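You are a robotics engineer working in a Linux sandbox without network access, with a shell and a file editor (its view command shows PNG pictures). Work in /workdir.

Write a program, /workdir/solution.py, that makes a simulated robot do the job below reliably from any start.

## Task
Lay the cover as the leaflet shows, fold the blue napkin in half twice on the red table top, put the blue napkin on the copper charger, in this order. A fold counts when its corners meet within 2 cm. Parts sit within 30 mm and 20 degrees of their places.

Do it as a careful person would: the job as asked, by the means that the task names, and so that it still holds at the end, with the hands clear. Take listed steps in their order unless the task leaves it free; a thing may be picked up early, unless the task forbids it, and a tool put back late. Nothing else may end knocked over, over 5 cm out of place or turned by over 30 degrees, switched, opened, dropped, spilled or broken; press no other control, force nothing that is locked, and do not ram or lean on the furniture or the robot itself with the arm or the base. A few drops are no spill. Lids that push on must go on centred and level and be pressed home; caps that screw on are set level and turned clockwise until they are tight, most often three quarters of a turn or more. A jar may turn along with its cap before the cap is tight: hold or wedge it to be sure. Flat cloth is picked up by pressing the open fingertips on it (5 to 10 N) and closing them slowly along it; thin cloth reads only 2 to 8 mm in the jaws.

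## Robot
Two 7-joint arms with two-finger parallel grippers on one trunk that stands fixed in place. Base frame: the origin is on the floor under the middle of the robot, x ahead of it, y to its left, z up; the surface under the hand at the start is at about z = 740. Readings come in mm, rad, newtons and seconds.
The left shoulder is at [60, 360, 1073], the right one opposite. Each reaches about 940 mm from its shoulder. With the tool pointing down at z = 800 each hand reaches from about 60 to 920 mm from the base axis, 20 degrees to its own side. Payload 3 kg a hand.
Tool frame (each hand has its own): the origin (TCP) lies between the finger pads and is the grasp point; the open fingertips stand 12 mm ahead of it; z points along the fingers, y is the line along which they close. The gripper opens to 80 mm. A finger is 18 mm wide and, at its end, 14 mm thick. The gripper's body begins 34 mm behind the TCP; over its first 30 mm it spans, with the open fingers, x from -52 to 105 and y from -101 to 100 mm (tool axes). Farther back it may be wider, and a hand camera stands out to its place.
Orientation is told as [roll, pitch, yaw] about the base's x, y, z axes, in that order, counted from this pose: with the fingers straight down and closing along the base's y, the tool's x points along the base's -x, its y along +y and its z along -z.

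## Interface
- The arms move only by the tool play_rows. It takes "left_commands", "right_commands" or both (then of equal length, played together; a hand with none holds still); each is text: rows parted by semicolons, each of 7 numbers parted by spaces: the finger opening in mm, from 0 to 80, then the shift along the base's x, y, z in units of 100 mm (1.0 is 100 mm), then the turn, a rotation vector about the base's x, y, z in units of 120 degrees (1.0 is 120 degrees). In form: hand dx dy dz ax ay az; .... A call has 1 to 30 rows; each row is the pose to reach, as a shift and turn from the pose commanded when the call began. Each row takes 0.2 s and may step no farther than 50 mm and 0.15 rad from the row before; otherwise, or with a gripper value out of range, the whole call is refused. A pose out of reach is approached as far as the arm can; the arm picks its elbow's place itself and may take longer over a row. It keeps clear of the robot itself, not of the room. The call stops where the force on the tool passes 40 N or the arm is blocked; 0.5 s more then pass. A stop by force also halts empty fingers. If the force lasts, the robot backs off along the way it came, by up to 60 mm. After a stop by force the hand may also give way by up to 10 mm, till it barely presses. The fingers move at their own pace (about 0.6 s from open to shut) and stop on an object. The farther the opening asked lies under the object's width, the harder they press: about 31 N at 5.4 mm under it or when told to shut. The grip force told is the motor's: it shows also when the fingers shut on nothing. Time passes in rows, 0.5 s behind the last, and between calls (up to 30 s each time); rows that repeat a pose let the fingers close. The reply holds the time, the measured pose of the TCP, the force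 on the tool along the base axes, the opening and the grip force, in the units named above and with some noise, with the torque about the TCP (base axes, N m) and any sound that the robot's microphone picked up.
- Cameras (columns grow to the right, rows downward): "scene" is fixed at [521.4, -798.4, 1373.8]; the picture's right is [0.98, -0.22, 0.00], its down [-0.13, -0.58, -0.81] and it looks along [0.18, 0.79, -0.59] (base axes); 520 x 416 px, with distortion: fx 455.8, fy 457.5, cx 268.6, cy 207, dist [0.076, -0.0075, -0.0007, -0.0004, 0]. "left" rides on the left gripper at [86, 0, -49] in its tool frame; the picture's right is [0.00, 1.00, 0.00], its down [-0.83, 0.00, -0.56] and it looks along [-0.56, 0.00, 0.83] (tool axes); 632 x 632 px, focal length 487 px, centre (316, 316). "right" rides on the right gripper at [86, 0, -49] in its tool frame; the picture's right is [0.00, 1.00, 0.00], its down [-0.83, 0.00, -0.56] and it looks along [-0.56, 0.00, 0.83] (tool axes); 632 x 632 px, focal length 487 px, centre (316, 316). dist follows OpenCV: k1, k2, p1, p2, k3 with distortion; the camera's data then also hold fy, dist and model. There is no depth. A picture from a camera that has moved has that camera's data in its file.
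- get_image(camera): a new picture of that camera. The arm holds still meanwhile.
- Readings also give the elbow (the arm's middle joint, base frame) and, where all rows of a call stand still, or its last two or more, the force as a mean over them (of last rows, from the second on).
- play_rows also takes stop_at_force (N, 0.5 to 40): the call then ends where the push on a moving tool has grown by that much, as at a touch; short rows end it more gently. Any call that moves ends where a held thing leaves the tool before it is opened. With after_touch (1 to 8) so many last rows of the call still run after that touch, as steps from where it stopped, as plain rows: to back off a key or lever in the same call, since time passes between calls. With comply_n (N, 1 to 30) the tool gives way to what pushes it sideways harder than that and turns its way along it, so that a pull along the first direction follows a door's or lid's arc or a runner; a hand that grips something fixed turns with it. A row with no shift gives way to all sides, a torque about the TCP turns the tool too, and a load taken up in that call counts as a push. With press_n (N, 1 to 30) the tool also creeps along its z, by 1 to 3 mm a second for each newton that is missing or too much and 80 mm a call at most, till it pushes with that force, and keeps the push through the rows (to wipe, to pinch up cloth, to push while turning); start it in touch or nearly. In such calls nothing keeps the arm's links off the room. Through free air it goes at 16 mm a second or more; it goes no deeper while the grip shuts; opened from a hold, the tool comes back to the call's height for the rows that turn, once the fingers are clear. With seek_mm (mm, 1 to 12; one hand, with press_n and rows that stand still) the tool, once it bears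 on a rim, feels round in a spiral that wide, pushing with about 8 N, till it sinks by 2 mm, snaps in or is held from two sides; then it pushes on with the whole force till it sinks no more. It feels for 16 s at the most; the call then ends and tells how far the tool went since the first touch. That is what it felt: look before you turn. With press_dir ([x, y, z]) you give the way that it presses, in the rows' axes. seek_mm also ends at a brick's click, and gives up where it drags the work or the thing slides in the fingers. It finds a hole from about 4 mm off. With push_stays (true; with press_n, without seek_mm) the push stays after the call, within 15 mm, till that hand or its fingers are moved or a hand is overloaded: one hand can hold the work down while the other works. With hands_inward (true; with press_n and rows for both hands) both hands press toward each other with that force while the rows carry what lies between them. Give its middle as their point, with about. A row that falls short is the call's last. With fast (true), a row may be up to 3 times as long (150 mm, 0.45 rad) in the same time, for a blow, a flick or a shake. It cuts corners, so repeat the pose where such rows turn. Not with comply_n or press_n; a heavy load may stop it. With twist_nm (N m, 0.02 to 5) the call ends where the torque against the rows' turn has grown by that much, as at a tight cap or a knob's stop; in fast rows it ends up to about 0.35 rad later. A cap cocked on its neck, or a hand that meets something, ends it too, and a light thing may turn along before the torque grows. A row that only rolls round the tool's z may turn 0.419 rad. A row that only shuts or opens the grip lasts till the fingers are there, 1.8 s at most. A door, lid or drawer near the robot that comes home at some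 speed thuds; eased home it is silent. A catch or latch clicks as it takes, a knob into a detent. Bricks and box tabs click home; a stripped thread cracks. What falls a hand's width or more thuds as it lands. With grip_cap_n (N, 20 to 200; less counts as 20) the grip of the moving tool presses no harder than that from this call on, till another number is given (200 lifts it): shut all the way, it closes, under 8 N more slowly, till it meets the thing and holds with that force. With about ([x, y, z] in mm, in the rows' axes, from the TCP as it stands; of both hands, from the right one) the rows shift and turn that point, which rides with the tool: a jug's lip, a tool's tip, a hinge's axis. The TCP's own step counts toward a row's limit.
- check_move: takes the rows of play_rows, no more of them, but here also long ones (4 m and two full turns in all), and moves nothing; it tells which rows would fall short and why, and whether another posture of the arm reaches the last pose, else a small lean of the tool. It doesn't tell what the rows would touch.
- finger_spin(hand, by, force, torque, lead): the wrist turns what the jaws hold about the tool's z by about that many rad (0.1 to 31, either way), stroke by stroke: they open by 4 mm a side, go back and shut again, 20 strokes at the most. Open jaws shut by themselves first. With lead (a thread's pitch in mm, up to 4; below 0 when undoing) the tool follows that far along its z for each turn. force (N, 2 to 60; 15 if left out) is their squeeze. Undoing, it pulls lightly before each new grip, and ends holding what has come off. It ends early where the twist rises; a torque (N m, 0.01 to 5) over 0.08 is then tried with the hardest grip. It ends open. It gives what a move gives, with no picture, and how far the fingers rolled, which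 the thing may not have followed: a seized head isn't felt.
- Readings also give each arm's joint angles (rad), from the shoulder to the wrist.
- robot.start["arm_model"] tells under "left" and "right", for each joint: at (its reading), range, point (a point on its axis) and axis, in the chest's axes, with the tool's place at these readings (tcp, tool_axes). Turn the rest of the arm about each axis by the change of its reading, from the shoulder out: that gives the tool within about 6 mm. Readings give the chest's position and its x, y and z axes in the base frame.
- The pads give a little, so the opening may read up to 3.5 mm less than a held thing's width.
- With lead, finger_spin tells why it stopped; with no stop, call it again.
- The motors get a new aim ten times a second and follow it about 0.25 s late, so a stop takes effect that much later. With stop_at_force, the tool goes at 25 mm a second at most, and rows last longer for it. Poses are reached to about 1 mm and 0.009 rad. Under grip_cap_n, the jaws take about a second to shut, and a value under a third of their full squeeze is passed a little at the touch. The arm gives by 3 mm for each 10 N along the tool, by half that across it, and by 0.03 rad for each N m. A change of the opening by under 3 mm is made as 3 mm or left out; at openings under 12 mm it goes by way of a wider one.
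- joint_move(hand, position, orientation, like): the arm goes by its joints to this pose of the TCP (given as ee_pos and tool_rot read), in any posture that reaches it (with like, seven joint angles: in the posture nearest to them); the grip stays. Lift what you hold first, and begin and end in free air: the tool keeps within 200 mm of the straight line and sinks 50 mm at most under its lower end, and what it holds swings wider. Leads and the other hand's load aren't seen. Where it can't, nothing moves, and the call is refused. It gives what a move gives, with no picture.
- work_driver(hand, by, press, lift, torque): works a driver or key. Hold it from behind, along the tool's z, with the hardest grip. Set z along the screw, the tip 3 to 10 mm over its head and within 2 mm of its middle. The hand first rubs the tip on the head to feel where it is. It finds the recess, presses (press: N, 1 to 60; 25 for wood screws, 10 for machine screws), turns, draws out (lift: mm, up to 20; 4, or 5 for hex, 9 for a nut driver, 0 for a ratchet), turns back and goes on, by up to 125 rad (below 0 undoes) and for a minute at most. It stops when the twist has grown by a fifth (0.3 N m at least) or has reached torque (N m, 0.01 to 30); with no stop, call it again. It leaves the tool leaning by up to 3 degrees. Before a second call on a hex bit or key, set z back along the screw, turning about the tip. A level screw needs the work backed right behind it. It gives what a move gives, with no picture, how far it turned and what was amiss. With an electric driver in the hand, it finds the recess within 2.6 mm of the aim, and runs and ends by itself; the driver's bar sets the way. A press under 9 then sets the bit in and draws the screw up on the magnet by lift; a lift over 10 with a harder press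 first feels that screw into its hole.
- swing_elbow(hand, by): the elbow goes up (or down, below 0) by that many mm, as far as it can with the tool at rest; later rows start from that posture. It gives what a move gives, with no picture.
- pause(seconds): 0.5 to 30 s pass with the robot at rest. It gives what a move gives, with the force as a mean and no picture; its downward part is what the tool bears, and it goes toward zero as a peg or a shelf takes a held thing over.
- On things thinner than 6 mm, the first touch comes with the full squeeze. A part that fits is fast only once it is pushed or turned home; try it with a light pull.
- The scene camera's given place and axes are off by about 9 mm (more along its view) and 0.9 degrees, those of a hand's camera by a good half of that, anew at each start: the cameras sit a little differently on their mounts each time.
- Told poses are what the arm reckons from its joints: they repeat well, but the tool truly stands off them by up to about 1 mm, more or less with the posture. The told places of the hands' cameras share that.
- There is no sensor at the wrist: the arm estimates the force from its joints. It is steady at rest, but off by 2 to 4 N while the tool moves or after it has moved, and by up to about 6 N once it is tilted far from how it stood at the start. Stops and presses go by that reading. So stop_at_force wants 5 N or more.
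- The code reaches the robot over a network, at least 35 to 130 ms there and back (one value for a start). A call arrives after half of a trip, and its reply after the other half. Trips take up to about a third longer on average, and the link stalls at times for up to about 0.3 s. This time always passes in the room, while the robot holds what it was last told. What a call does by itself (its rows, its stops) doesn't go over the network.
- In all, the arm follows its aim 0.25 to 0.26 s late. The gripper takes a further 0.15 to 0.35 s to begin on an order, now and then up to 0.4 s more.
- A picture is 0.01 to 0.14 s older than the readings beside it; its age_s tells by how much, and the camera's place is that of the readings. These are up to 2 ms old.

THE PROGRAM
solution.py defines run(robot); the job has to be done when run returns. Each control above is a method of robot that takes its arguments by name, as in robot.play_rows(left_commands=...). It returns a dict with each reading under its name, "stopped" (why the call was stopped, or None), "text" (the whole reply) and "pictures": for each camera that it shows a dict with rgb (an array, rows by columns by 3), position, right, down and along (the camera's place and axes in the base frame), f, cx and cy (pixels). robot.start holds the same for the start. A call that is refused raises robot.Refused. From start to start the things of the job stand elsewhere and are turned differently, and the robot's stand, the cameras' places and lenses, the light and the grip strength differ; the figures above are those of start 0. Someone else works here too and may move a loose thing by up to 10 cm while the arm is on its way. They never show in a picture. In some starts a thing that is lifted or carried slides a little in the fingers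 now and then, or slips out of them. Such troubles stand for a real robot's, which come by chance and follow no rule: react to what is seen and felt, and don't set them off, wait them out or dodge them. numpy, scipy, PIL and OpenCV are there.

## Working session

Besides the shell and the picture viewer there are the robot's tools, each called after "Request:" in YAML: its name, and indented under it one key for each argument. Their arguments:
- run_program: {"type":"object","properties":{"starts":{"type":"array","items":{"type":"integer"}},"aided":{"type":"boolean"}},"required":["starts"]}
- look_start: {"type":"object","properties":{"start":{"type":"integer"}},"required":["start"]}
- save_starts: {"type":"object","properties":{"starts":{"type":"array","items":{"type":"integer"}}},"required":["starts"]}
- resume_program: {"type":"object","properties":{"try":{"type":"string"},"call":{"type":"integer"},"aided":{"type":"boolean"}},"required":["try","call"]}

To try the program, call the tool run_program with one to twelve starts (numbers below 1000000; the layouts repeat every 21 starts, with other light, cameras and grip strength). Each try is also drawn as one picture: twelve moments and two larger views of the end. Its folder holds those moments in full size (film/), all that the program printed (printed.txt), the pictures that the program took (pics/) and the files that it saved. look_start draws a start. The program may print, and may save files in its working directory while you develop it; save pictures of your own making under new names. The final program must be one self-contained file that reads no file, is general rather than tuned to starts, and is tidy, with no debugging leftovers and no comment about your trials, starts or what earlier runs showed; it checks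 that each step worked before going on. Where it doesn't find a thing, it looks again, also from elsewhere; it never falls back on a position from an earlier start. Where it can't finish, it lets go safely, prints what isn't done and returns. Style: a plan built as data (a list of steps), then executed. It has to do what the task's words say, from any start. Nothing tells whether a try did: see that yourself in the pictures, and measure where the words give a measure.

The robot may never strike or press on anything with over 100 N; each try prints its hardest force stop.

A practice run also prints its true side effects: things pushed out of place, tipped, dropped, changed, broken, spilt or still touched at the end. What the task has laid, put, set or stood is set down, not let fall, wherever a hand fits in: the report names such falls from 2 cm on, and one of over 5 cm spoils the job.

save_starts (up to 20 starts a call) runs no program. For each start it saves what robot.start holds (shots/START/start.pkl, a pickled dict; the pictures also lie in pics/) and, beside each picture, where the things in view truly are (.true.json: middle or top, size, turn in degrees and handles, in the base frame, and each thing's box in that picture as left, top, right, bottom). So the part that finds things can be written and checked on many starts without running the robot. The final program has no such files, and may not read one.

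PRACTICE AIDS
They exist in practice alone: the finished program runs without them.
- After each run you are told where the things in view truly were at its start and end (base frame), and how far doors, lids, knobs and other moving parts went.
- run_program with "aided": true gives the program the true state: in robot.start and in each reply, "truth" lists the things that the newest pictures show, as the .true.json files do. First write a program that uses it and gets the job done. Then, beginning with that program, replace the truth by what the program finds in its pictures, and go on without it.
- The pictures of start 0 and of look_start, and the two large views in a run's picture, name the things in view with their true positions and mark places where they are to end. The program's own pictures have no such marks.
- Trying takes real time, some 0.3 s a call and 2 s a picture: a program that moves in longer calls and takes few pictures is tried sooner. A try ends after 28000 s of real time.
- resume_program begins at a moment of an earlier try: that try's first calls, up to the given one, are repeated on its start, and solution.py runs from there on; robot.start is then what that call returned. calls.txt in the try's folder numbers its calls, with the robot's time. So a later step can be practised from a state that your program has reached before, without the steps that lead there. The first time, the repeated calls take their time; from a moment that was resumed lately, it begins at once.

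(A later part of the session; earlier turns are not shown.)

```bash
cd /workdir; sed -n 445,1040p solution.py | head -c 29900
```

```text
        "spoon": cutlery_pattern(SPOON_PROFILE, bowl=True),
        "glass": Pattern(804.0, [Mark("cobalt", grid[radius <= 17], 1.0)], 0.82, 0),
        "favour box": Pattern(780.0, [Mark("bluish", grid[lid & (arms <= 2) & (radius > 9)], 0.6),
                                      Mark("pale", grid[lid & (arms >= 6)], 0.4)], 0.78, 90),
        "box's side": Pattern(785.0, [Mark("bluish", grid[side & (across <= 2)], 0.5),
                                      Mark("pale", grid[side & (across >= 6)], 0.5),
                                      Mark("bluish", grid[side & (across >= 6)], -1.5)], 0.9, 180),
        "tea light": Pattern(769.5, [Mark("white", grid[radius <= 20], 1.0),
                                     Mark("white", grid[(radius >= 25.5) & (radius <= 29)], -1.0)], 0.78, 0),
    }


PATTERNS = patterns()
LOOKALIKES = {"fork": "spoon", "spoon": "fork"}


def colour(view, name):
    """How surely each pixel shows that colour, from 0 to 1."""
    def above(values, level, softness=0.04):
        return np.clip(0.5 + (values - level) / (2 * softness), 0, 1)

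    def surroundings(values):
        reach = min(round(45 * view.f / (view.at[2] - TABLE_Z)), 100)
        return cv2.medianBlur(np.clip(160 + 200 * values, 0, 255).astype(np.uint8), 2 * reach + 1) / 200 - 0.8

    def gold():
        round_green, round_blue = surroundings(green), surroundings(blue)
        on_copper = above(blue - round_blue, 0.06) * above(green - round_green, 0.02, 0.02)
        on_table = np.maximum(above(green, -0.24) * above(-blue, 0.0, 0.02) * bright, above(-blue, 0.21))
        return np.where(round_blue < -0.17, on_copper, on_table)

    green, blue = view.green, view.blue
    bright = above(view.light, 1.15 * np.median(view.light[~view.off_table()]), 8.0)
    return {
        "gold": gold,
        "pale": lambda: above(green, -0.32) * above(-blue, -0.02) * bright,
        "white": lambda: above(green, -0.15) * above(blue, -0.22, 0.02) * above(-blue, -0.07) * bright * (view.cutlery == 0),
        "paper": lambda: above(green, -0.1) * above(blue, -0.08) * above(-blue, -0.09, 0.02) * bright,
        "bluish": lambda: above(green, -0.12) * above(blue, 0.05),
        "cobalt": lambda: above(green, -0.12) * np.maximum(above(blue, 0.28), above(blue, 0.15) * (1 - bright)),
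    }[name]()


def placed(points, spot):
    """Points of a part's own frame, where they lie on the table."""
    return spot.xy + np.asarray(points) @ np.array([heading(spot.yaw), heading(spot.yaw + 90)])


def outline_in(view, name, spot):
    return view.project(with_z(placed(PARTS[name].outline, spot), PATTERNS[name].z))


def match_pattern(view, name):
    """The spot where the view shows most of a part's pattern, and how much of it."""
    marks, symmetry, chart = PATTERNS[name].marks, PATTERNS[name].symmetry, Chart(view, PATTERNS[name].z)
    layers = {c: chart.draw(colour(view, c)) * chart.seen for c in {mark.colour for mark in marks}}
    smooth = {c: cv2.GaussianBlur(layer, (0, 0), 1.4) for c, layer in layers.items()}
    reach = int(max(np.linalg.norm(mark.points, axis=1).max() for mark in marks) / 2) + 2
    best = (-math.inf, None)
    for yaw in np.arange(0, max(symmetry, 1), 10 if symmetry < 360 else 5):
        kernels = {c: np.zeros((2 * reach + 1,) * 2, np.float32) for c in layers}
        for mark in marks:
            cells = np.rint(placed(mark.points / 2, Spot(reach, yaw))).astype(int)
            np.add.at(kernels[mark.colour], tuple(cells.T), mark.weight / len(cells))
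        score = sum(cv2.filter2D(smooth[c][::2, ::2], -1, kernels[c], borderType=cv2.BORDER_CONSTANT) for c in layers)
        cell = np.unravel_index(score.argmax(), score.shape)
        if score[cell] > best[0]:
            best = (score[cell], np.array([*(chart.origin + 2 * np.array(cell)), yaw]))

    def share(x, images):
        return sum(m.weight * chart.value(images[m.colour], placed(m.points, Spot(x[:2], x[2]))).mean() for m in marks)

    simplex = best[1] + np.vstack([np.zeros(3), 2.0 * np.eye(3)])
    x = optimize.minimize(lambda x: -share(x, smooth), best[1], method="Nelder-Mead",
                          options={"initial_simplex": simplex, "xatol": 0.1, "fatol": 1e-3}).x
    spot = Spot(x[:2], wrap(x[2], symmetry) if symmetry else 0.0)
    in_view = chart.value(chart.seen, placed(np.vstack([mark.points for mark in marks]), spot)).mean() > 0.93
    return spot, share(x, layers) * in_view


def cloth_mask(view):
    return (view.green > -0.06) & (view.green + view.blue > 0.08) & (view.blue > -0.01) & (view.blue < 0.33)


def glass_mask(view, table):
    """Blue or colourless pixels, but for those of the floor and of the napkin, whose blue is greener."""
    ground = view.ground(np.moveaxis(np.indices(view.shape)[::-1], 0, 2), TABLE_Z)
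    hue, mask = view.blue - view.green, (view.green > -0.27) & (view.blue > -0.07)
    by_napkin = grown(largest(table.cloth), 20)[tuple(np.moveaxis(cells_of(ground), 2, 0))]
    if (by_napkin & cloth_mask(view)).sum() > 5000:
        mask &= ~morph(by_napkin & (hue < np.median(hue[by_napkin & cloth_mask(view)]) + 0.1), cv2.MORPH_CLOSE, 5)
    return mask if table.edge is None else mask & ((table.local(ground)[..., 0] > 3) | (view.blue > 0.15))


def fit_glass(view, near, table):
    """The middle of an upright glass whose outline fits the blue patch near that point, or None."""
    chart = Chart(view, TABLE_Z + PARTS["glass"].height, near - 110, near + 110)
    body = morph(chart.mask(glass_mask(view, table)), cv2.MORPH_OPEN, 5)
    outlines = [o for o in blobs(body, 800) if cv2.pointPolygonTest(o, (110, 110), False) > 0]
    if not outlines:
        return None
    points = chart.place(outlines[0])
    radii, heights = np.linspace(*BODIES["glass"], 15).T
    shrink = (view.at[2] - chart.z) / (view.at[2] - TABLE_Z - heights)

    def outside(centre):
        middles = view.at[:2] + (centre - view.at[:2]) * shrink[:, None]
        return (np.linalg.norm(points[:, None] - middles, axis=2) - radii * shrink).min(axis=1)

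    away = heading(bearing(near - view.at[:2]))
    fits = [optimize.least_squares(outside, near + d * away, loss="cauchy", f_scale=1.5) for d in (0, 15, 30)]
    fit = min(fits, key=lambda f: f.cost)
    return Spot(fit.x, 0.0) if (np.abs(fit.fun) < 3).sum() > 80 else None


def find_part(view, name, table):
    """Where the view shows a part, whole and the right way up, or None."""
    spot, share = match_pattern(view, name)
    if share < PATTERNS[name].least:
        return None
    if name in LOOKALIKES and share < 0.9:
        other, other_share = match_pattern(view, LOOKALIKES[name])
        if other_share > share and length(other.xy - spot.xy) < 12:
            return None
    if name == "glass":
        spot = fit_glass(view, spot.xy, table)
    return spot if spot and view.clear(outline_in(view, name, spot)).all() else None


def rings_of(name, spot, floor, rings, fallen=True):
    """Points on rings round a part's axis. Its foot is at the spot; if it has fallen, its top points along the yaw."""
    (foot, _), (top, height) = BODIES[name]
    along = with_z(heading(spot.yaw), (top - foot) / height) if fallen else np.array([0.0, 0.0, 1.0])
    across = with_z(heading(spot.yaw + 90), 0.0)
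    points = [up * along + circle((0, 0), radius) @ [across, np.cross(along, across)] for radius, up in rings]
    return with_z(spot.xy, floor + foot * fallen) + np.vstack(points)


def round_patches(view, name, table):
    """Outlines and places of patches that may be the glass, through which copper shines, or the tea light's wax."""
    if name == "glass":
        pixels = np.moveaxis(np.indices(view.shape)[::-1], 0, 2)
        copper = np.linalg.norm(view.ground(pixels, CHARGER_RIM_Z) - table.charger, axis=2) < CHARGER_RADIUS - 6
        mask = glass_mask(view, table)
        if copper.any():
            mask |= copper & (view.blue > 0.5 * np.percentile(view.blue[copper], 20))
    else:
        mask = colour(view, "white") > 0.5
    taken = table.heights(12.0, without=(name,)) > 20
    for outline in blobs(morph(mask, cv2.MORPH_OPEN, 5), 200):
        xy, (u, v) = view.ground(outline.mean(axis=0), TABLE_Z + 24), outline.mean(axis=0).astype(int)
        if (view.clear(outline).all() and not taken[tuple(cells_of(xy))] and table.on_top(xy + (20, 0), 10)
                and (name != "glass" or view.blue[v - 8:v + 9, u - 8:u + 9].mean() > 0.02)):
            yield outline, xy


def fit_round(views, name, table, fallen):
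    """The spot where a round part, standing or fallen, best explains how far a patch reaches in each direction;
    or None."""
    rings, directions, fits = BODIES[name] if name == "glass" else [WAX], circle((0, 0), 1.0).T, []
    for view, (outline, xy) in ((view, patch) for view in views for patch in round_patches(view, name, table)):
        floor, scale = TABLE_Z + table.charger_height(xy), length(with_z(xy, TABLE_Z) - view.at) / view.f

        def misfit(x):
            pixels = view.project(rings_of(name, Spot(x[:2], x[2]), floor, rings, fallen))
            return scale * ((pixels @ directions).max(axis=0) - (outline @ directions).max(axis=0) - 0.5)

        for yaw in range(0, 360, 60 if fallen else 360):
            fit = optimize.least_squares(misfit, [*(xy - 30 * heading(yaw)), yaw])
            if name == "glass" or (view.at[:2] - xy) @ heading(fit.x[2]) > 60:
                fits.append((fit.fun.std() + abs(fit.fun.mean()) / 2, Spot(fit.x[:2], fit.x[2] * fallen)))
    error, spot = min(fits, key=lambda fit: fit[0], default=(math.inf, None))
    return spot if error < 1.7 else None


def find_toppled_box(views):
    """How the box lies on its side, with one band of ribbon on top; or None.
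    Of the two ends of that band, the lid has a dark stripe across it and the bottom has none."""
    matches = [(view, spot) for view in views for spot, share in [match_pattern(view, "box's side")]
               if share > PATTERNS["box's side"].least]
    agreeing = max(([(view, b) for view, b in matches if length(a.xy - b.xy) < 8 and abs(wrap(a.yaw - b.yaw, 180)) < 10]
                    for _, a in matches), key=len, default=[])
    face, votes = np.array(list(itertools.product(range(10, 36), (-15, -12, -9, 9, 12, 15)))), np.zeros(2)
    for (view, spot), half in itertools.product(agreeing, (0, 180)):
        end = Spot(spot.xy + 20 * heading(spot.yaw + half), spot.yaw + half)
        facing = (view.at[:2] - end.xy) @ heading(end.yaw) / (view.at[2] - TABLE_Z)
        if facing > 0.15:
            pixels = view.project(np.column_stack([placed(face * (0, 1), end), TABLE_Z + face[:, 0]]))
            red = view.sample(view.rgb[..., 0], pixels).reshape(-1, 6).mean(axis=1)
            votes += facing * (0.83 - red.min() / np.median(red)) * heading(end.yaw)
    if len(agreeing) < 2 or length(votes) < 0.015 or max(match_pattern(view, "favour box")[1] for view in views) > 0.8:
        return None
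    return Spot(np.mean([spot.xy for _, spot in agreeing], axis=0) - 20 * heading(bearing(votes)), bearing(votes))


def surely_fallen(views, name, table):
    """Whether two views agree on how a round part lies."""
    spots = filter(None, (fit_round([view], name, table, fallen=True) for view in views))
    return any(length(a.xy - b.xy) < 8 and abs(wrap(a.yaw - b.yaw)) < 10 for a, b in itertools.combinations(spots, 2))


def find_leaning(views, name, table):
    """The rough spot of a part that leans on the charger's rim, where its top shows askew in every view; or None."""
    matches = sorted((match_pattern(view, name) for view in views), key=lambda match: -match[1])
    spots = [spot for spot, share in matches if share > 0.6 and length(spot.xy - table.charger) < CHARGER_RADIUS + 48]
    places = [spot.xy for spot in spots if length(spot.xy - spots[0].xy) < 35]
    return Spot(np.mean(places, axis=0), spots[0].yaw) if len(places) > 1 else None


def still_there(view, name, spot):
    """Whether a close view, which may show only some of a part, shows it at that spot."""
    points = np.linspace((-80, 0), (80, 0), 33) if PARTS[name].symmetry == 360 else circle((0, 0), 13, 12)
    sideways = np.linspace(-9, 9, 7)[:, None, None] * [0, 1]
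    pixels = view.project(with_z(placed(points + sideways, spot), PATTERNS[name].z))
    seen = view.clear(pixels).all(axis=0)
    covered = view.sample(view.off_table() * (1.0 - view.cutlery), pixels).max(axis=0) > 0.5
    return seen.sum() < len(points) / 4 or covered[seen].mean() > 0.85

# ---------------------------------------------------------------- room on the table

MAP_LOW, MAP_HIGH, CELL = np.array([250.0, -900.0]), np.array([1300.0, 900.0]), 2.5
LEAFLET_HEIGHT, LEAFLET_LEAN = 275.0, 25.0
Grasp = namedtuple("Grasp", "cost pose opening")
Transfer = namedtuple("Transfer", "cost hand pick place goal")
Pull = namedtuple("Pull", "cost hand start end")
AWKWARD = 70.0      # the cost of a grasp that is better avoided


def dense(outline):
    return np.vstack([np.linspace(a, b, 1 + int(length(b - a) / 8), endpoint=False)
                      for a, b in zip(outline, np.roll(outline, -1, axis=0))])


@functools.lru_cache(maxsize=None)
def gripper_points(opening):
    """Points on the undersides of the fingers and of the hand, in the tool's frame."""
    def slab(xs, ys, z):
        return [(x, y, z) for x in xs for y in ys]

    fingers = []
    for z, thick in ((TIP, 14), (-4, 16), (-20, 23)):
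        for side in (-1, 1):
            fingers += slab((-9, 0, 9), side * (opening / 2 + np.linspace(0, thick, 3)), z)
    body = slab(np.linspace(-32, 32, 5), np.linspace(-101, 101, 13), -34)
    body += slab((-52,), np.linspace(-40, 40, 5), -38)
    body += slab(np.linspace(45, 105, 5), (-20, 0, 20), -34) + slab((105,), (-20, 0, 20), -70)
    body += slab((-52, 35), np.linspace(-101, 101, 7), -100)
    for z in (-160, -260):
        body += [(x, y, z) for x, y in circle((0, 0), 60, 12)]
    return np.array(fingers, float), np.array(body, float)


def cells_of(xy):
    cells = np.rint((np.asarray(xy)[..., :2] - MAP_LOW) / CELL).astype(int)
    return np.clip(cells, 0, ((MAP_HIGH - MAP_LOW) / CELL).astype(int) - 1)


def grown(mask, margin):
    return morph(mask, cv2.MORPH_DILATE, 2 * round(margin / CELL) + 1)


class Table:
    """What the pictures have shown of the table: bare top, leaflet, napkin, charger and parts."""

    def __init__(self):
        size = ((MAP_HIGH - MAP_LOW) / CELL).astype(int)
        self.points = MAP_LOW + CELL * np.moveaxis(np.indices(size), 0, 2)
        self.seen, self.bare, self.cloth = (np.zeros(size, bool) for _ in range(3))
        self.charger = None
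        self.spots = {}
        self.lost = {}          # where a part was when it went missing
        self.ahead = 0.0
        self.edge = None

    def note(self, view):
        pixels = view.project(with_z(self.points, TABLE_Z)).astype(np.float32)
        near = np.linalg.norm(self.points - view.at[:2], axis=2) < 1.6 * (view.at[2] - TABLE_Z)
        seen = view.clear(pixels) & near

        def drawn(mask):
            return cv2.remap(mask.astype(np.uint8), pixels, None, cv2.INTER_NEAREST) > 0

        bare = morph(drawn(~view.off_table()) & seen, cv2.MORPH_OPEN, 3)
        self.cloth |= morph(drawn(cloth_mask(view)) & seen & ~self.bare, cv2.MORPH_OPEN, 9)
        self.cloth &= ~bare
        self.bare |= bare
        self.seen |= seen

    def note_cloth(self, outline):
        self.cloth = self.footprint(self.base(outline))

    def find_edge(self, views):
        """The near edge of the top, from cameras that stand over the top and so see none of its side."""
        points = [np.zeros((0, 2))]
        for view in views:
            chart = Chart(view, TABLE_Z)
            bare = morph(chart.mask(~view.off_table()), cv2.MORPH_OPEN, 7)
            first, columns = bare.argmax(axis=0), np.arange(bare.shape[1])
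            points.append(chart.points[first, columns][(first >= 8) & chart.seen[first - 8, columns]])
        ahead, left = (np.vstack(points) - self.charger - (1.5, 0.0)).T
        if (ahead < 0).sum() < 200:
            return False
        fit = optimize.least_squares(lambda e: ahead - e[0] - e[1] * left, [np.median(ahead[ahead < 0]), 0.0],
                                     loss="cauchy", f_scale=1.5)
        self.edge, self.ahead = fit.x[0], -math.degrees(math.atan(fit.x[1]))
        return (np.abs(fit.fun) < 3).sum() > 200

    def move_charger(self, xy):
        self.edge, self.charger = self.edge and -self.local(xy)[0], xy

    def from_charger(self, ahead, left):
        return placed([ahead, left], Spot(self.charger, self.ahead))

    def base(self, points):
        """Base coordinates of points given as mm in from the near edge and mm left of the charger's middle."""
        return placed(np.asarray(points) + (self.edge, 0.0), Spot(self.charger, self.ahead))

    def local(self, xy):
        return placed(np.asarray(xy) - self.charger, Spot(0.0, -self.ahead)) - (self.edge, 0.0)

    def on_top(self, xy, inset):
        """Whether points lie that far inside the part of the top that was seen."""
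        top = np.zeros(self.bare.shape, np.uint8)
        cv2.fillConvexPoly(top, cv2.convexHull(cv2.findNonZero(morph(self.bare, cv2.MORPH_OPEN, 9).view(np.uint8))), 1)
        return CELL * ndimage.distance_transform_edt(top)[tuple(np.moveaxis(cells_of(xy), -1, 0))] >= inset

    def footprint(self, outline):
        mask = np.zeros(self.bare.shape, np.uint8)
        cv2.fillPoly(mask, [cells_of(outline)[:, ::-1].astype(np.int32)], 1)
        return mask > 0

    def fixtures(self, margin, cloth_height, brush=0.0):
        """Heights above the top of the leaflet, the charger and the napkin. Near a part, that much cloth is ignored."""
        behind = self.points[..., 0] > self.charger[0] + CHARGER_RADIUS + 40
        parts = self.with_parts(np.zeros(self.bare.shape), self.spots, 0) > 0
        leaflet = grown(morph(~self.bare & behind & ~grown(parts, 5), cv2.MORPH_OPEN, 25), margin + 2)
        depth = CELL * np.cumsum(leaflet, axis=0)
        heights = np.minimum(depth / math.tan(math.radians(LEAFLET_LEAN)), LEAFLET_HEIGHT)
        return np.maximum.reduce([heights, self.charger_height(self.points, margin),
                                  cloth_height * grown(self.cloth & ~grown(parts, 5 + brush), margin)])

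    def charger_height(self, xy, margin=0.0):
        return np.interp(np.linalg.norm(xy - self.charger, axis=-1),
                         [100 - margin, 112 - margin, 135 - margin, CHARGER_RADIUS + margin], [5, 10, 15, 15], right=0)

    def with_parts(self, heights, spots, margin):
        for name, spot in spots.items():
            heights = np.maximum(heights, PARTS[name].height * grown(
                self.footprint(placed(PARTS[name].outline, spot)), margin))
        return heights

    def heights(self, margin, without=(), cloth_height=60.0):
        others = {n: s for n, s in self.spots.items() if n not in without}
        return self.with_parts(self.fixtures(margin, cloth_height), others, margin)


def headroom(heights, points):
    """How far the lowest of these points stays above what stands under it."""
    return float((points[:, 2] - TABLE_Z - heights[tuple(cells_of(points).T)]).min())


def carried(points, p):
    return p[:3] + points @ tool_axes(p).T


def hand_fits(heights, p, opening):
    fingers, body = gripper_points(opening)
    return headroom(heights, carried(fingers, p)) > -1.0 and headroom(heights, carried(body, p)) > 2.5


def hand_points(opening):
    return np.vstack(gripper_points(opening))


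def path_headroom(heights, points, poses):
    """The least headroom of points of the tool along a path through these poses."""
    steps = [np.linspace(a, b, 2 + int(max(length((b - a)[:3]) / 12, np.abs(b - a)[3:].max() / 5)))
             for a, b in zip(poses, poses[1:])]
    return min(headroom(heights, carried(points, p)) for p in np.vstack([poses[0], *steps]))


class Planner:
    """Chooses how a part gets from where it is to its place."""

    MARGINS = ((12.0, 0.0), (7.0, 12.0), (3.0, 40.0))       # mm kept from other things, and its cost
    PITCHES = (0, -10, 10, -15, -20, 20, -25, -30, 30, 38, 45)
    # The hand's pitch as it takes a fallen part and as it stands it up. The part rocks upright by what is missing.
    TIPPINGS = {"glass": ((44, -40), (38, -40), (-20, 62), (-12, 66), (30, -42)),
                "tea light": ((45, -25), (-20, 50), (36, -25), (-12, 50)),
                "favour box": ((45, -28), (-20, 52), (36, -32), (-12, 56))}

    def __init__(self, table, brush=0.0):
        """With a brush, the fingers may go so many mm into the napkin, and cutlery may be held far down its handle."""
        self.table, self.alongs = table, (0, -18, 12, -40, -58) if brush else (0, -18, 12)
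        self.fixtures = [table.fixtures(margin, 35.0, brush) for margin, _ in self.MARGINS]

    def maps(self, spots, name):
        others = {n: s for n, s in spots.items() if n != name}
        return [self.table.with_parts(fixed, others, margin) for fixed, (margin, _) in zip(self.fixtures, self.MARGINS)]

    def holds(self, name, picking):
        """Ways to hold a part: (seat, turn of the hand on it, roll, cost). The seat tells how it sits in the
        fingers: their pitch, their place along it, how far they stay back from its middle, and its turn."""
        symmetry = PARTS[name].symmetry
        for pitch in self.PITCHES:
            if symmetry == 0:
                yield from (((pitch, 0, back, 0), turn, 0, abs(pitch) + 4 * back)
                            for turn in range(0, 360, 15) for back in ((0, 10) if pitch > 30 else (0,)))
                continue
            skews = (0, -15, 15, -28, 28) if picking else (0,)
            rolls = (0, -7, 7, -13, 13, -18, 18)[:1 if not picking else 3 if symmetry == 360 else 7]
            for along, back in itertools.product(self.alongs, [0]) if symmetry == 360 else ((0, 0), (0, 16)):
                for turn in range(0, 360, 180 if symmetry == 360 else 90):
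                    seat = (pitch, along, back, turn % symmetry)
                    cost = abs(pitch) + abs(along) + 4 * back
                    yield from ((seat, turn + skew, roll, cost + 2.5 * abs(roll) + 2 * abs(skew))
                                for skew in skews for roll in rolls)

    def grasps(self, name, spot, hand, maps, picking):
        """The cheapest feasible grasp for each way the part can sit in the fingers."""
        part, best, support = PARTS[name], {}, self.table.charger_height(spot.xy)
        if length(spot.xy - shoulder(hand)[:2]) > 910:
            return best
        rooms = [i for i, heights in enumerate(maps)
                 if picking or headroom(heights, with_z(placed(dense(part.outline), spot), TABLE_Z)) >= 0]
        for seat, turn, roll, cost in sorted(self.holds(name, picking), key=lambda hold: hold[3]) if rooms else ():
            if seat in best and best[seat].cost < cost:
                continue
            p = unwound(hand, pose(placed([seat[1], 0], spot), part.grip_z + support, spot.yaw + turn, seat[0], roll))
            p[:3] -= seat[2] * tool_axes(p)[:, 2]
            if not reachable(hand, raised(p, 3.0)):
                continue
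            cost += 0.6 * max(0.0, stretch(hand, p) - 685) + 0.06 * abs(wrist_twist(hand, p) - 20)
            skew = abs(wrap(turn, 90)) if part.symmetry else 0
            span = part.width + (45 if part.symmetry == 90 else 18) * math.sin(math.radians(skew))
            for room in rooms:
                for slack, dear in ((26, 0), (14, 8)) if picking and not roll else ((14, 0),):
                    opening = min(80.0, span + slack)
                    fingers = carried(gripper_points(opening)[0], p)
                    floor = self.table.charger_height(fingers[:, :2], self.MARGINS[room][0]) if support else 0.0
                    q = raised(p, max(0.0, (TABLE_Z + floor + 1.2 - fingers[:, 2]).max()))
                    total = cost + dear + self.MARGINS[room][1]
                    if (seat not in best or total < best[seat].cost) and hand_fits(maps[room], q, opening):
                        best[seat] = Grasp(total, q, opening)
        return best

    def picks(self, name, spots):
        maps = self.maps(spots, name)
        return {hand: self.grasps(name, spots[name], hand, maps, True) for hand in HANDS}

    def direct(self, name, picks, goal, maps):
        """The cheapest single pick and place, or None."""
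        options = []
        for hand in HANDS:
            places = self.grasps(name, goal, hand, maps, False) if picks[hand] else {}
            options += [Transfer(picks[hand][s].cost + places[s].cost + 40, hand, picks[hand][s], places[s], goal)
                        for s in places if s in picks[hand]]
        return min(options, key=lambda t: t.cost, default=None)

    def free_spots(self, name, maps, start, goal):
        """Roomy spots on the top, those least out of the way first."""
        grid = self.table.points[::8, ::8].reshape(-1, 2)
        grid = grid[self.table.on_top(grid, 55) & (grid[:, 0] < 880)]
        yaws = {0: (0,), 90: (start.yaw, goal.yaw), 360: goal.yaw + np.arange(-90, 61, 30)}
        spots = [Spot(xy, yaw) for xy in grid for yaw in yaws[PARTS[name].symmetry]
                 if length(xy - start.xy) > 40 and length(xy - goal.xy) > 60]
        outline = dense(PARTS[name].outline)
        spots = [s for s in spots if headroom(maps[0], with_z(placed(outline, s), TABLE_Z)) >= 0]
        inside = self.table.on_top(np.array([placed(outline, s) for s in spots]), 30).all(axis=1)
        return sorted((s for s, ok in zip(spots, inside) if ok),
                      key=lambda s: length(s.xy - start.xy) + length(s.xy - goal.xy) + abs(s.xy[0] - 650))

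    def by_way_of(self, name, spots, picks, goal, candidates, enough):
        """Pairs of transfers through the first few candidate spots that serve, the cheapest first."""
        maps, pairs = self.maps(spots, name), []
        for spot in candidates[:80]:
            first = self.direct(name, picks, spot, maps)
            second = first and self.direct(name, self.picks(name, {**spots, name: spot}), goal, maps)
            if second:
                pairs.append([first, second])
            if len(pairs) == enough:
                break
        return sorted(pairs, key=total_cost)

    def route(self, name, goal, spots):
        """One transfer, or two by way of a spot that both grasps can serve; None if there is no way."""
        maps, picks = self.maps(spots, name), self.picks(name, spots)
        givers = [hand for hand in HANDS if picks[hand]]
        takers = [hand for hand in HANDS if self.grasps(name, goal, hand, maps, False)]
        awkward = cheapest(picks) > (AWKWARD if length(spots[name].xy - goal.xy) > 60 else 1000.0)
        pull = takers and awkward and PARTS[name].symmetry == 360 and self.pull(name, spots, maps)
        if pull or not givers or not takers:
            return pull or None
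        single = self.direct(name, picks, goal, maps)
        options = [[single]] if single else []
        if single is None or single.cost > 120:
            between = [s for s in self.free_spots(name, maps, spots[name], goal)
                       if all(min(length(s.xy - shoulder(h)[:2]) for h in hands) < 785 for hands in (givers, takers))]
            options += self.by_way_of(name, spots, picks, goal, between, 6)
        return min(options, key=total_cost, default=None)

    def pull(self, name, spots, maps):
        """Cutlery that is hard to grasp where it lies is drawn nearer under the shut fingertips."""
        spot, outline = spots[name], dense(PARTS[name].outline)
        hand = min(HANDS, key=lambda h: length(spot.xy - shoulder(h)[:2]))
        inward = bearing(shoulder(hand)[:2] - spot.xy)
        for distance, swing in itertools.product((75, 60, 45, 100, 30), (0, -25, 25, -50, 50)):
            way = distance * heading(inward + swing)
            line = [Spot(spot.xy + share * way, spot.yaw) for share in np.linspace(0.3, 1, 5)]
            if any(headroom(maps[2], with_z(placed(outline, s), TABLE_Z)) < 0 for s in line):
                continue
            for along, pitch, skew in itertools.product((-10, -40, 45, -65, -80, 70), (20, 30, 38, 46), (0, -20, 20)):
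                start = unwound(hand, pose(placed([along, 0], spot) - 3 * heading(inward), 0, inward + skew, pitch))
                start[:3] += (0, 0, TABLE_Z + 4) - tool_axes(start) @ (-9.0, 0.0, TIP)
                end = start + [*way, 0, 0, 0, 0]
                if all(reachable(hand, p) and hand_fits(maps[2], p, 0.0) for p in np.linspace(start, end, 5)):
                    cost = cheapest(self.picks(name, {**spots, name: line[-1]}))
                    if cost < cheapest(self.picks(name, spots)) - 25:
                        return [Pull(200.0, hand, start, end)]
                    break
        return None

    def next_move(self, name, goals, later):
        """(part, transfer) that brings this part nearer its place. Other parts go aside first where they
        are in its way, those already laid last of all, and so do later ones that it would shut in."""
        spots = self.table.spots
        later = [n for n in later if n in spots]
        legs = self.route(name, goals[name], spots)
        if legs:
            for other in later:
                if not any(self.picks(other, {**spots, name: goals[name]}).values()):
                    transfer = self.set_aside(other, goals)
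                    if transfer:
                        return other, transfer
            return name, legs[0]
        laid = [n for n in spots if n != name and n not in later]
        for away in [*zip(later), *itertools.combinations(later, 2), *zip(laid), *itertools.combinations(laid, 2)]:
            if self.route(name, goals[name], {n: s for n, s in spots.items() if n not in away}):
                for other in away:
                    t
```

```bash
cd /workdir; python3 - <<'E'
import ast,re,collections
src=open('solution.py').read(); tree=ast.parse(src)
names=collections.Counter(re.findall(r'[A-Za-z_]\w*',src))
for n in ast.walk(tree):
    if isinstance(n,(ast.FunctionDef,ast.ClassDef)) and names[n.name]<2: print('unused',n.name)
    if isinstance(n,ast.Name) and isinstance(n.ctx,ast.Store) and names[n.id]<2: print('unused var',n.id,n.lineno)
    if isinstance(n,ast.Attribute) and isinstance(n.ctx,ast.Store) and names[n.attr]<2: print('unused attr',n.attr,n.lineno)
for f in ast.walk(tree):
    if isinstance(f,ast.FunctionDef):
        used=collections.Counter(x.id for x in ast.walk(f) if isinstance(x,ast.Name) and isinstance(x.ctx,ast.Load))
        for a in f.args.args:
            if a.arg!='self' and not used[a.arg]: print('unused arg',f.name,a.arg)
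        for x in ast.walk(f):
            if isinstance(x,ast.Name) and isinstance(x.ctx,ast.Store) and not used[x.id] and x.id!='_': print('unused local',f.name,x.id)
E
grep -n "print(\|open(\|truth\|pickle\|\.save\|imwrite" solution.py; grep -n -i "start [0-9]\|trial\|earlier run\|tried\|debug" solution.py; awk 'length>125' solution.py | wc -l; sed -n 1040,1500p solution.py | head -c 27000
```

```text
734:        self.cloth = self.footprint(self.base(outline))
771:    def footprint(self, outline):
793:                self.footprint(placed(PARTS[name].outline, spot)), margin))
1407:            print("moving the %s: %s" % (name, trouble))
1632:def lies_open(sheet):
1935:    def expect_open(self):
1937:        if not lies_open(sheet):
2055:        if lies_open(shape.sheet()):
2065:        self.expect_open()
2140:        held = self.lift_end(self.expect_open().corners[:2], (28, 28), 1, (15, 790, 20), (25, 860, 6), (80, high, 0))
2261:        print("%s: %s" % (what, trouble))
2289:        print("Not done: " + "; ".join(step.what for step in undone[:-1] or undone))
2291:        print("The cover is laid, and the napkin lies folded on the charger.")
2235:# Each action checks its own result. After a trouble, release frees the hands and the step is tried again;
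5

# ---------------------------------------------------------------- looking and getting about

TRAVEL_Z = 880.0
REST = {hand: pose((430, 430 * SIDE[hand]), 1050) for hand in HANDS}
# Views of the charger: distance, yaw against the arm's direction, offset of the point looked at.
RIM_VIEWS = ((380, 35, 0), (470, 0, 0), (200, 0, 130), (380, -30, 0), (340, -70, 0), (220, -60, 130))
# Views along the table's edge: the hand, and how far left of the charger it stands.
EDGE_VIEWS = (("right", -130), ("left", 560))
# Points to look at, ahead of and left of the charger.
OVERVIEW = ((110, 500), (110, 260), (130, 20), (130, -220))
SEARCH = [(ahead, left) for ahead in (220, 60, -100) for left in range(-360, 760, 180)]


class Workplace:
    """The arms, their cameras and what they have shown of the table."""

    def __init__(self, robot):
        self.arms, self.table = Arms(robot), Table()
        self.mounts = {hand: NO_MOUNT_ERROR for hand in HANDS}

    def view(self, hand):
        return View(self.arms.picture(hand), self.mounts[hand])

    def go(self, hand, *poses, **options):
        stopped = self.arms.move(hand, *poses, **options)
        if stopped:
            raise Trouble("the %s hand did not get there (%s)" % (hand, stopped))

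    def way_to(self, hand, p):
        """Poses that take the empty hand to p over everything on the table."""
        here, p = self.arms.aim[hand], unwound(hand, p)
        ends = [at_height(q, max(q[2], TRAVEL_Z)) for q in (here, p)]
        if self.table.edge is not None:
            heights, points = self.table.heights(8.0), hand_points(80.0)
            if path_headroom(heights, points, drawn_in(hand, ends)) < 10:
                inside = [q - [max(0.0, q[0] - self.table.charger[0] - 30), 0, -40, 0, 0, 0] for q in ends]
                ends = [ends[0], *inside, ends[1]]
        return drawn_in(hand, [here, *ends, p])[1:] or [p]

    def travel(self, hand, p, opening=80.0):
        """Takes the empty hand to p, by way of its rest if the arm finds no other."""
        self.rest(OTHER[hand])
        if self.arms.move(hand, *self.way_to(hand, p), opening=opening):
            self.rest(hand)
            self.go(hand, *self.way_to(hand, p), opening=opening)

    def rest(self, *hands):
        for hand in hands:
            stuck = not self.arms.arrived(hand, REST[hand], 10.0) and self.arms.move(hand, *self.way_to(hand, REST[hand]))
            if (stuck or self.arms.wound_up(hand)) and self.arms.aim[hand][2] > TRAVEL_Z - 5:
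                self.arms.swing_to(hand, REST[hand])
            if not self.arms.arrived(hand, REST[hand], 10.0):
                raise Trouble("the %s hand did not get to its rest" % hand)

    def withdraw(self):
        """Both hands go to rest: first the one that is farther out, unless the other hems it in."""
        order = sorted(HANDS, key=lambda hand: -self.arms.aim[hand][0])
        with contextlib.suppress(Trouble):
            self.rest(*order)
        self.rest(*order[::-1])

    def vantage(self, hand, target, distance, yaw, pitches):
        """A safe pose within reach from which the hand's camera looks at the target, or None."""
        heights = None if self.table.edge is None else self.table.heights(15.0)
        for pitch in pitches:
            p = unwound(hand, viewpoint(target, distance, yaw, pitch))
            room = math.inf if heights is None else headroom(heights, carried(hand_points(80.0), p))
            apart = SIDE[hand] * p[1] > -130 or length(p[:2] - REST[OTHER[hand]][:2]) > 330
            if stretch(hand, p) < ARM_REACH - 8 and reachable(hand, p) and apart and room > 20 and p[2] > TABLE_Z + 90:
                return p
        return None

    def look_at(self, xy, distance, hand=None, swing=0.0, pitches=(15, 0, -12, -22)):
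        """A view of that point of the table, if possible by the hand named, or else by the nearer one."""
        for h in sorted(HANDS, key=lambda h: (h != hand, length(xy - shoulder(h)[:2]))):
            yaw = swing + 0.6 * bearing(xy - shoulder(h)[:2])
            p = self.vantage(h, with_z(xy, TABLE_Z), distance, yaw, pitches)
            if p is not None:
                self.travel(h, p)
                return self.view(h)
        return None

    def take_stock(self, view):
        """Enters all that a view shows; returns the names of the parts found in it."""
        self.table.note(view)
        charger, found = find_charger(view), set()
        if charger and length(charger[0] - self.table.charger) > 10:
            self.table.move_charger(charger[0])
        for name in PARTS:
            spot = find_part(view, name, self.table)
            if spot is None and name == "glass":
                spot = fit_round([view], name, self.table, fallen=False)
            if spot is not None:
                name = self.identify(name, spot)
                self.table.spots[name] = spot
                found.add(name)
            elif name in self.table.spots and not still_there(view, name, self.table.spots[name]):
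                self.table.lost[name] = self.table.spots.pop(name).xy
            if name in LOOKALIKES and name in self.table.spots:
                cv2.fillPoly(view.cutlery, [outline_in(view, name, self.table.spots[name]).astype(np.int32)], 1)
        return found

    def identify(self, name, spot):
        """On copper, fork and spoon look alike: what is seen there is not the one known to lie far off."""
        known = self.table.spots.get(name, spot)
        mistaken = length(spot.xy - self.table.charger) < CHARGER_RADIUS and length(spot.xy - known.xy) > 130
        return LOOKALIKES.get(name, name) if mistaken else name

    def find_charger(self):
        searches = [lambda h=h: self.view(h) for h in HANDS[::-1]]
        searches += [lambda y=y: self.look_at(np.array([650.0, y]), 480) for y in (-150, 150, -400, 400)]
        for search in searches:
            view = search()
            found = view and find_charger(view)
            if found:
                return found[0]
        raise Trouble("the charger is not to be seen")

    def review(self):
        """Looks at the charger and what stands round it; returns the names of the parts found."""
        view = self.look_at(self.table.from_charger(70, 0), 500, pitches=(15, 22, 0, -12))
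        return self.take_stock(view) if view else set()

    def calibrate(self, hand, centre):
        """Finds how this hand's camera sits on its mount; returns the charger's middle and the views."""
        outward, views = bearing(centre - shoulder(hand)[:2]), []
        for distance, swing, offset in RIM_VIEWS:
            yaw = outward + SIDE[hand] * swing
            p = self.vantage(hand, with_z(centre - offset * heading(yaw), CHARGER_RIM_Z), distance, yaw,
                             (15, 0, -12, -22) if distance > 400 else (0, -12, -22))
            if p is not None:
                self.travel(hand, p)
                views.append(self.view(hand))
                found = None if offset else find_charger(views[-1])
                centre = found[0] if found else centre
        for _ in range(2):
            sightings = [(view, rim_pixels(view, centre)) for view in views]
            sightings = [(view, rim) for view, rim in sightings if len(rim) >= 25]
            if len(sightings) < 3:
                raise Trouble("too few views of the charger's rim")
            mount, centre, misfit = fit_mount(sightings, centre)
            views = [view.remount(mount) for view in views]
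        if misfit > 1.5:
            raise Trouble("the views of the charger's rim disagree")
        self.mounts[hand] = mount
        return centre, views

    def find_edge(self):
        views = []
        for hand, left in EDGE_VIEWS:
            self.travel(hand, pose(self.table.charger + (-130, left), 980, -90 * SIDE[hand]))
            views.append(self.view(hand))
            self.table.note(views[-1])
        if not self.table.find_edge(views):
            raise Trouble("the table's edge is not to be seen")

    def survey(self):
        centre, centres = self.find_charger(), []
        for hand in HANDS[::-1]:
            centre, views = self.calibrate(hand, centre)
            centres.append(centre)
            for view in views:
                self.table.note(view)
        self.table.charger = np.mean(centres, axis=0)
        for point in OVERVIEW:
            view = self.look_at(self.table.from_charger(*point), 480)
            if view:
                self.take_stock(view)
        self.find_edge()
        for name in PARTS:
            if name not in self.table.spots:
                self.search(name, self.hint())

    def search(self, name, near):
        """Looks the table over for a part, beginning near that point."""
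        points = sorted((self.table.from_charger(*point) for point in SEARCH), key=lambda xy: length(xy - near))
        for xy in [near] + points:
            view = self.look_at(xy, 380)
            if view and name in self.take_stock(view):
                return
        raise Trouble("the %s is not to be seen" % name)

    def hint(self):
        """The middle of a small patch of the top that is neither bare nor accounted for."""
        table = self.table
        odd = table.seen & ~table.bare & (table.heights(10.0) <= 0) & table.on_top(table.points, 20)
        patch = largest(morph(odd, cv2.MORPH_OPEN, 5))
        return table.points[patch].mean(axis=0) if patch.any() else table.charger


# ---------------------------------------------------------------- laying the cover

# The leaflet's steps in their order: each part's place ahead of and left of the charger's middle.
COVER = {"fork": (-20, 184), "spoon": (-20, -189), "glass": (149, -140),
         "favour box": (159, 129), "tea light": (194, 0)}
PLACE_WITHIN, TURN_WITHIN = 11.0, 7.0
HOVER = 65.0
CARRY_LOW = 18.0
CARRY_STEP = 11.0       # mm a row for parts that would topple if they slipped out at speed
# Detours of a carried part: how far it is drawn toward the robot at the start, the middle and the end of its way.
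DETOURS = ((0, 0, 0), (0, 40, 0), (0, -40, 0), (0, 90, 0), (0, -80, 0), (50, 0, 0), (-40, 0, 0), (70, 70, 70), (130, 130, 130))


def sag(name):
    """So much lower a part may come to hang as it slides in the fingers."""
    return PARTS[name].height - (PARTS[name].grip_z - TOUCH_Z)


class Cover:
    """Brings the loose parts to their places round the charger."""

    def __init__(self, place):
        self.place, self.arms, self.table = place, place.arms, place.table
        self.doubted = {}
        self.brushes = (0.0,)       # more is allowed only after a second look at a part that cannot be taken

    def goals(self):
        return {name: Spot(self.table.from_charger(*at), self.table.ahead) for name, at in COVER.items()}

    def in_place(self, name, slack=1.0):
        spot, goal, symmetry = self.table.spots[name], self.goals()[name], PARTS[name].symmetry
        turn = abs(wrap(spot.yaw - goal.yaw, symmetry)) if symmetry else 0.0
        return length(spot.xy - goal.xy) <= slack * PLACE_WITHIN and turn <= slack * TURN_WITHIN

    def inspect(self, name, hand=None, near=None):
        """Looks closely at a part, and for it if it is not where it was."""
        near = self.table.spots[name].xy if near is None and name in self.table.spots else near
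        if near is None:
            near = self.table.lost.pop(name) if name in self.table.lost else self.place.hint()
        for distance, swing in ((310, 0), (350, 50), (350, -50)):
            view = self.place.look_at(near, distance, hand, swing, pitches=(10, 0, 20, -12, -22))
            if view and name in self.place.take_stock(view):
                if length(self.table.spots[name].xy - near) < 40:
                    return
                near = self.table.spots[name].xy
        if not self.make_out(name, near):
            self.place.search(name, near)

    def make_out(self, name, near):
        """Looks from all sides at a part that may have been dropped, and stands it up if it has fallen over;
        returns whether it can now be taken. From a slant, the tea light looks the same standing or lying."""
        for _ in range(4):
            views = [view for swing in (0, 80, -80, 180) for view in [self.place.look_at(near, 380, swing=swing)] if view]
            upright = [self.table.spots[name].xy for view in views if name in self.place.take_stock(view)]
            if any(length(a - b) < 6 for a, b in itertools.combinations(upright, 2)) and not (
                    name in ROUND and surely_fallen(views, name, self.table)):
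                return True
            self.table.spots.pop(name, None)
            fallen = fit_round(views, name, self.table, fallen=True) if name in ROUND else None
            if name == "favour box":
                fallen = find_toppled_box(views)
            if fallen is None:
                leaning = find_leaning(views, name, self.table)
                self.table.spots.update({name: leaning} if leaning else {})
                return leaning is not None
            near = self.stand_up(name, fallen)
        return False

    def stand_up(self, name, fallen):
        """Stands a fallen part up; returns where it is to be looked for afterwards."""
        for transfer in Planner(self.table).rightings(name, fallen):
            hand, ends = transfer.hand, [transfer.pick.pose, transfer.place.pose]
            room = path_headroom(self.table.heights(10.0), hand_points(80.0), ends)
            way = [raised(p, max(35.0, PARTS[name].height / 2 + 10 - room)) for p in ends]
            self.place.travel(hand, raised(ends[0], HOVER), transfer.pick.opening)
            if self.arms.can_play({hand: [ends[0], *np.linspace(*way, 24), ends[1]]}):
                self.carry(name, transfer, way)
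                return self.arms.aim[hand][:2]
        raise Trouble("the %s lies on its side where no hand can stand it up" % name)

    def lay(self, name):
        """Brings a part to its place, after any earlier one that has left its own."""
        order = list(COVER)
        self.place.review()
        looked, moves = set(), 0
        for _ in range(40):
            for missing in [n for n in order if n not in self.table.spots]:
                self.inspect(missing)
            due = next((n for n in order[:order.index(name)] if not self.in_place(n, slack=2.0)), name)
            if due == name and self.in_place(name, slack=1.0 if moves < 5 else 2.0):
                return
            mover, transfer = self.next_move(due, order[order.index(due) + 1:])
            near = self.table.spots[mover].xy
            if (mover, transfer.hand) in looked:
                looked, moves = set(), moves + 1
                near = (self.pull if isinstance(transfer, Pull) else self.transfer)(mover, transfer)
            self.inspect(mover, transfer.hand, near)
            looked.add((mover, transfer.hand))
        raise Trouble("the %s does not stay in its place" % name)

    def next_move(self, name, later):
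        for brush in self.brushes:
            mover, transfer = Planner(self.table, brush).next_move(name, self.goals(), later)
            if mover:
                return mover, transfer
        self.brushes = (0.0, 2.5, 20.0, 45.0)
        for other in COVER:
            self.inspect(other)
        raise Trouble("no way to bring the %s to its place" % name)

    def check(self):
        """Looks at the laid cover, and lays again what has left its place."""
        found = self.place.review()
        for name in COVER:
            if name not in found or not self.in_place(name, slack=1.5):
                self.inspect(name)
            if not self.in_place(name, slack=1.8):
                self.lay(name)

    def release(self):
        """Sets down whatever part is held, where it is."""
        for hand in HANDS:
            if self.arms.opening[hand] == 0 and self.arms.width(hand) > 2.0:
                self.set_down(hand, at_height(self.arms.aim[hand], TOUCH_Z))
                self.arms.grip(hand, min(80.0, self.arms.width(hand) + 14))
                self.arms.move(hand, raised(self.arms.aim[hand], HOVER), step=25.0)

    def has_moved(self, hand, name):
        """Whether the view from over a part fails to show it, unless a closer look has just refuted such a doubt."""
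        spot, doubted = self.table.spots[name], self.doubted.pop(name, math.inf)
        if length(doubted - spot.xy) > 10 and not still_there(self.place.view(hand), name, spot):
            self.doubted[name] = spot.xy
        return name in self.doubted

    def pull(self, name, pull):
        """Draws cutlery nearer; returns where it is to be looked for afterwards."""
        hand, start = pull.hand, self.table.spots[name]
        self.place.travel(hand, raised(pull.start, HOVER))
        if self.has_moved(hand, name):
            return start.xy
        self.arms.grip(hand, 0.0)
        self.arms.move(hand, raised(pull.start, 22.0), step=15.0, stop_at_force=7.0)
        self.arms.move(hand, raised(pull.start, -2.0), step=3.0, stop_at_force=5.0)
        if self.arms.measured(hand)[2] < pull.start[2] + PARTS[name].height:
            self.arms.move(hand, at_height(pull.end, self.arms.aim[hand][2]), step=5.0, press_n=4.0, press_dir=[0, 0, -1])
        self.arms.move(hand, raised(self.arms.aim[hand], HOVER), step=15.0)
        return start.xy + self.arms.aim[hand][:2] - pull.start[:2]

    def transfer(self, name, transfer):
        """One pick and place; returns where the part is to be looked for afterwards."""
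        hand, start = transfer.hand, self.table.spots[name]
        way = self.carrying_way(name, transfer)
        self.place.travel(hand, raised(transfer.pick.pose, HOVER), transfer.pick.opening)
        if self.has_moved(hand, name):
            return start.xy
        placed_well, end = self.carry(name, transfer, way), self.arms.aim[hand][:2]
        if not placed_well:
            self.place.review()
            if name in ROUND and self.make_out(name, end):
                return self.table.spots[name].xy
        return end

    def carry(self, name, transfer, way):
        """Takes the part under the hand along that way and sets it down; returns whether all went well."""
        hand, went_well = transfer.hand, False
        try:
            self.pick(hand, name, transfer.pick.pose)
            self.place.go(hand, way[0], step=20.0)
            self.check_hold(hand, name)
            self.place.go(hand, *way[1:], step=CARRY_STEP if PARTS[name].height > 20 else 45.0)
            self.check_hold(hand, name)
            if self.set_down(hand, transfer.place.pose) > sag(name) + 3.0:
                self.place.go(hand, *way[::-1])
                raise Trouble("something is in the way at its place")
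            self.table.spots[name], went_well = transfer.goal, True
        except Trouble as trouble:
            print("moving the %s: %s" % (name, trouble))
            self.table.spots.pop(name, None)
            self.arms.grip(hand, self.arms.opening[hand], rows=6)       # jaws that have lost it take a while to shut
            if self.holds(hand, name):
                self.set_down(hand, at_height(self.arms.aim[hand], transfer.place.pose[2]))
        self.arms.grip(hand, min(80.0, max(transfer.place.opening, self.arms.width(hand))))
        here = self.arms.aim[hand]
        self.arms.move(hand, at_height(here, max(here[2], PARTS[name].grip_z + HOVER)), step=25.0)
        return went_well

    def holds(self, hand, name):
        return self.arms.opening[hand] == 0 and self.arms.width(hand) > 0.4 * PARTS[name].width

    def check_hold(self, hand, name):
        if not self.holds(hand, name):
            raise Trouble("it is not in the fingers")

    def pick(self, hand, name, p):
        self.arms.move(hand, p, step=5.0, stop_at_force=7.0)
        if self.arms.measured(hand)[2] > p[2] + 3.0:
            raise Trouble("the fingers met something on the way down")
        self.arms.grip(hand, 0.0)
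        self.check_hold(hand, name)

    def set_down(self, hand, p):
        """Lowers the held part till it stands; returns how far above p that is."""
        for force in (6.0, 9.0):
            self.arms.move(hand, raised(p, -2.0), step=5.0, stop_at_force=force)
            if self.arms.measured(hand)[2] < p[2] + 3.0:
                break
        return self.arms.measured(hand)[2] - p[2]

    def carrying_way(self, name, transfer):
        """A path that keeps the part as low as the things on its way allow, so that it could not fall far."""
        hand, pick, place = transfer.hand, transfer.pick.pose, transfer.place.pose
        foot = with_z(placed(dense(PARTS[name].outline), self.table.spots[name]), TABLE_Z)
        load, gripper = (foot - pick[:3]) @ tool_axes(pick), hand_points(PARTS[name].width)
        under_hand = self.table.heights(8.0, without=(name,), cloth_height=50.0)
        under_load = self.table.heights(12.0, without=(name,), cloth_height=42.0 - sag(name))
        under_load += sag(name) * (under_load > 0) + 15.0 * (under_load > 60)
        options = []
        for detour in DETOURS:
            bends = np.linspace(pick, place, 3) - np.outer(detour, (1, 0, 0, 0, 0, 0))
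            if self.table.on_top(bends[np.flatnonzero(detour), :2], 50).all():
                line = drawn_in(hand, [pick, *bends, place], leg=20.0)
                lifts = [max(CARRY_LOW, 10 - headroom(under_hand, carried(gripper, p)),
                             4 - headroom(under_load, carried(load, p))) for p in line]
                lifts = ndimage.grey_closing(ndimage.maximum_filter1d(lifts, 3), 4, mode="nearest")
                options.append(((lifts ** 2).sum(), [raised(p, lift) for p, lift in zip(line, lifts)]))
        return min(options, key=lambda option: option[0])[1]


# ---------------------------------------------------------------- seeing the napkin
# From here on, points are in the table's frame: mm in from its near edge, mm left of the charger's middle.

NAPKIN = 333.0
HALF = NAPKIN / 2
CLOTH_Z = TABLE_Z + 3.0
LANE = 226.0            # the napkin is worked on left of this line, clear of the cover
Corner = namedtuple("Corner", "at inward angle legs shading")
Hold = namedtuple("Hold", "at yaw")
# The box round an outline: its corners (near left, near right, far right, far left), how far the
# cloth falls short of each, the share of the box that it fills, and where its top layer does not lie flat.
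Sheet = namedtuple("Sheet", "corners depth width turn missing fill creases")


def framed(points, turn):
    """Points in a frame that is turned by that many degrees."""
    return np.asarray(points) @ np.array([heading(turn), heading(turn + 90)]).T


class Shape:
    """The napkin's outline as one view shows it."""

    def __init__(self, view, table, z=CLOTH_Z):
        self.table, self.chart = table, Chart(view, z)
        cloth, blueness = self.chart.mask(cloth_mask(view)), self.chart.draw(view.green + view.blue)
        cloth &= blueness > 0.45 * np.median([0.3, *blueness[cloth & (blueness > 0.2)]])
        # Where the light bleaches it, the cloth can be told from the top but not from the floor.
        bleached = self.chart.mask((view.rgb[..., 2] > 225) & (view.green > -0.02) & (view.blue > -0.02))
        bleached &= table.local(self.chart.points)[..., 0] > 6
        whole = morph(morph(cloth | bleached, cv2.MORPH_CLOSE, 5), cv2.MORPH_OPEN, 3)
        self.mask = ndimage.binary_propagation(largest(cloth) & whole, mask=whole)
        outlines = blobs(self.mask, 2500)
        if not outlines:
            raise Trouble("the napkin is not to be seen")
        self.area = cv2.contourArea(outlines[0])
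        points = table.local(ndimage.gaussian_filter1d(self.chart.place(outlines[0]), 1.0, axis=0, mode="wrap"))
        if cv2.contourArea(points.astype(np.float32), oriented=True) > 0:
            points = points[::-1]
        closed = np.vstack([points, points[:1]])
        run = np.concatenate([[0], np.cumsum(np.linalg.norm(np.diff(closed, axis=0), axis=1))])
        # A point to the mm, clockwise from above; the real ones are not at the border of the view.
        self.outline = np.stack([np.interp(np.arange(0, run[-1], 1.0), run, c) for c in closed.T], axis=1)
```

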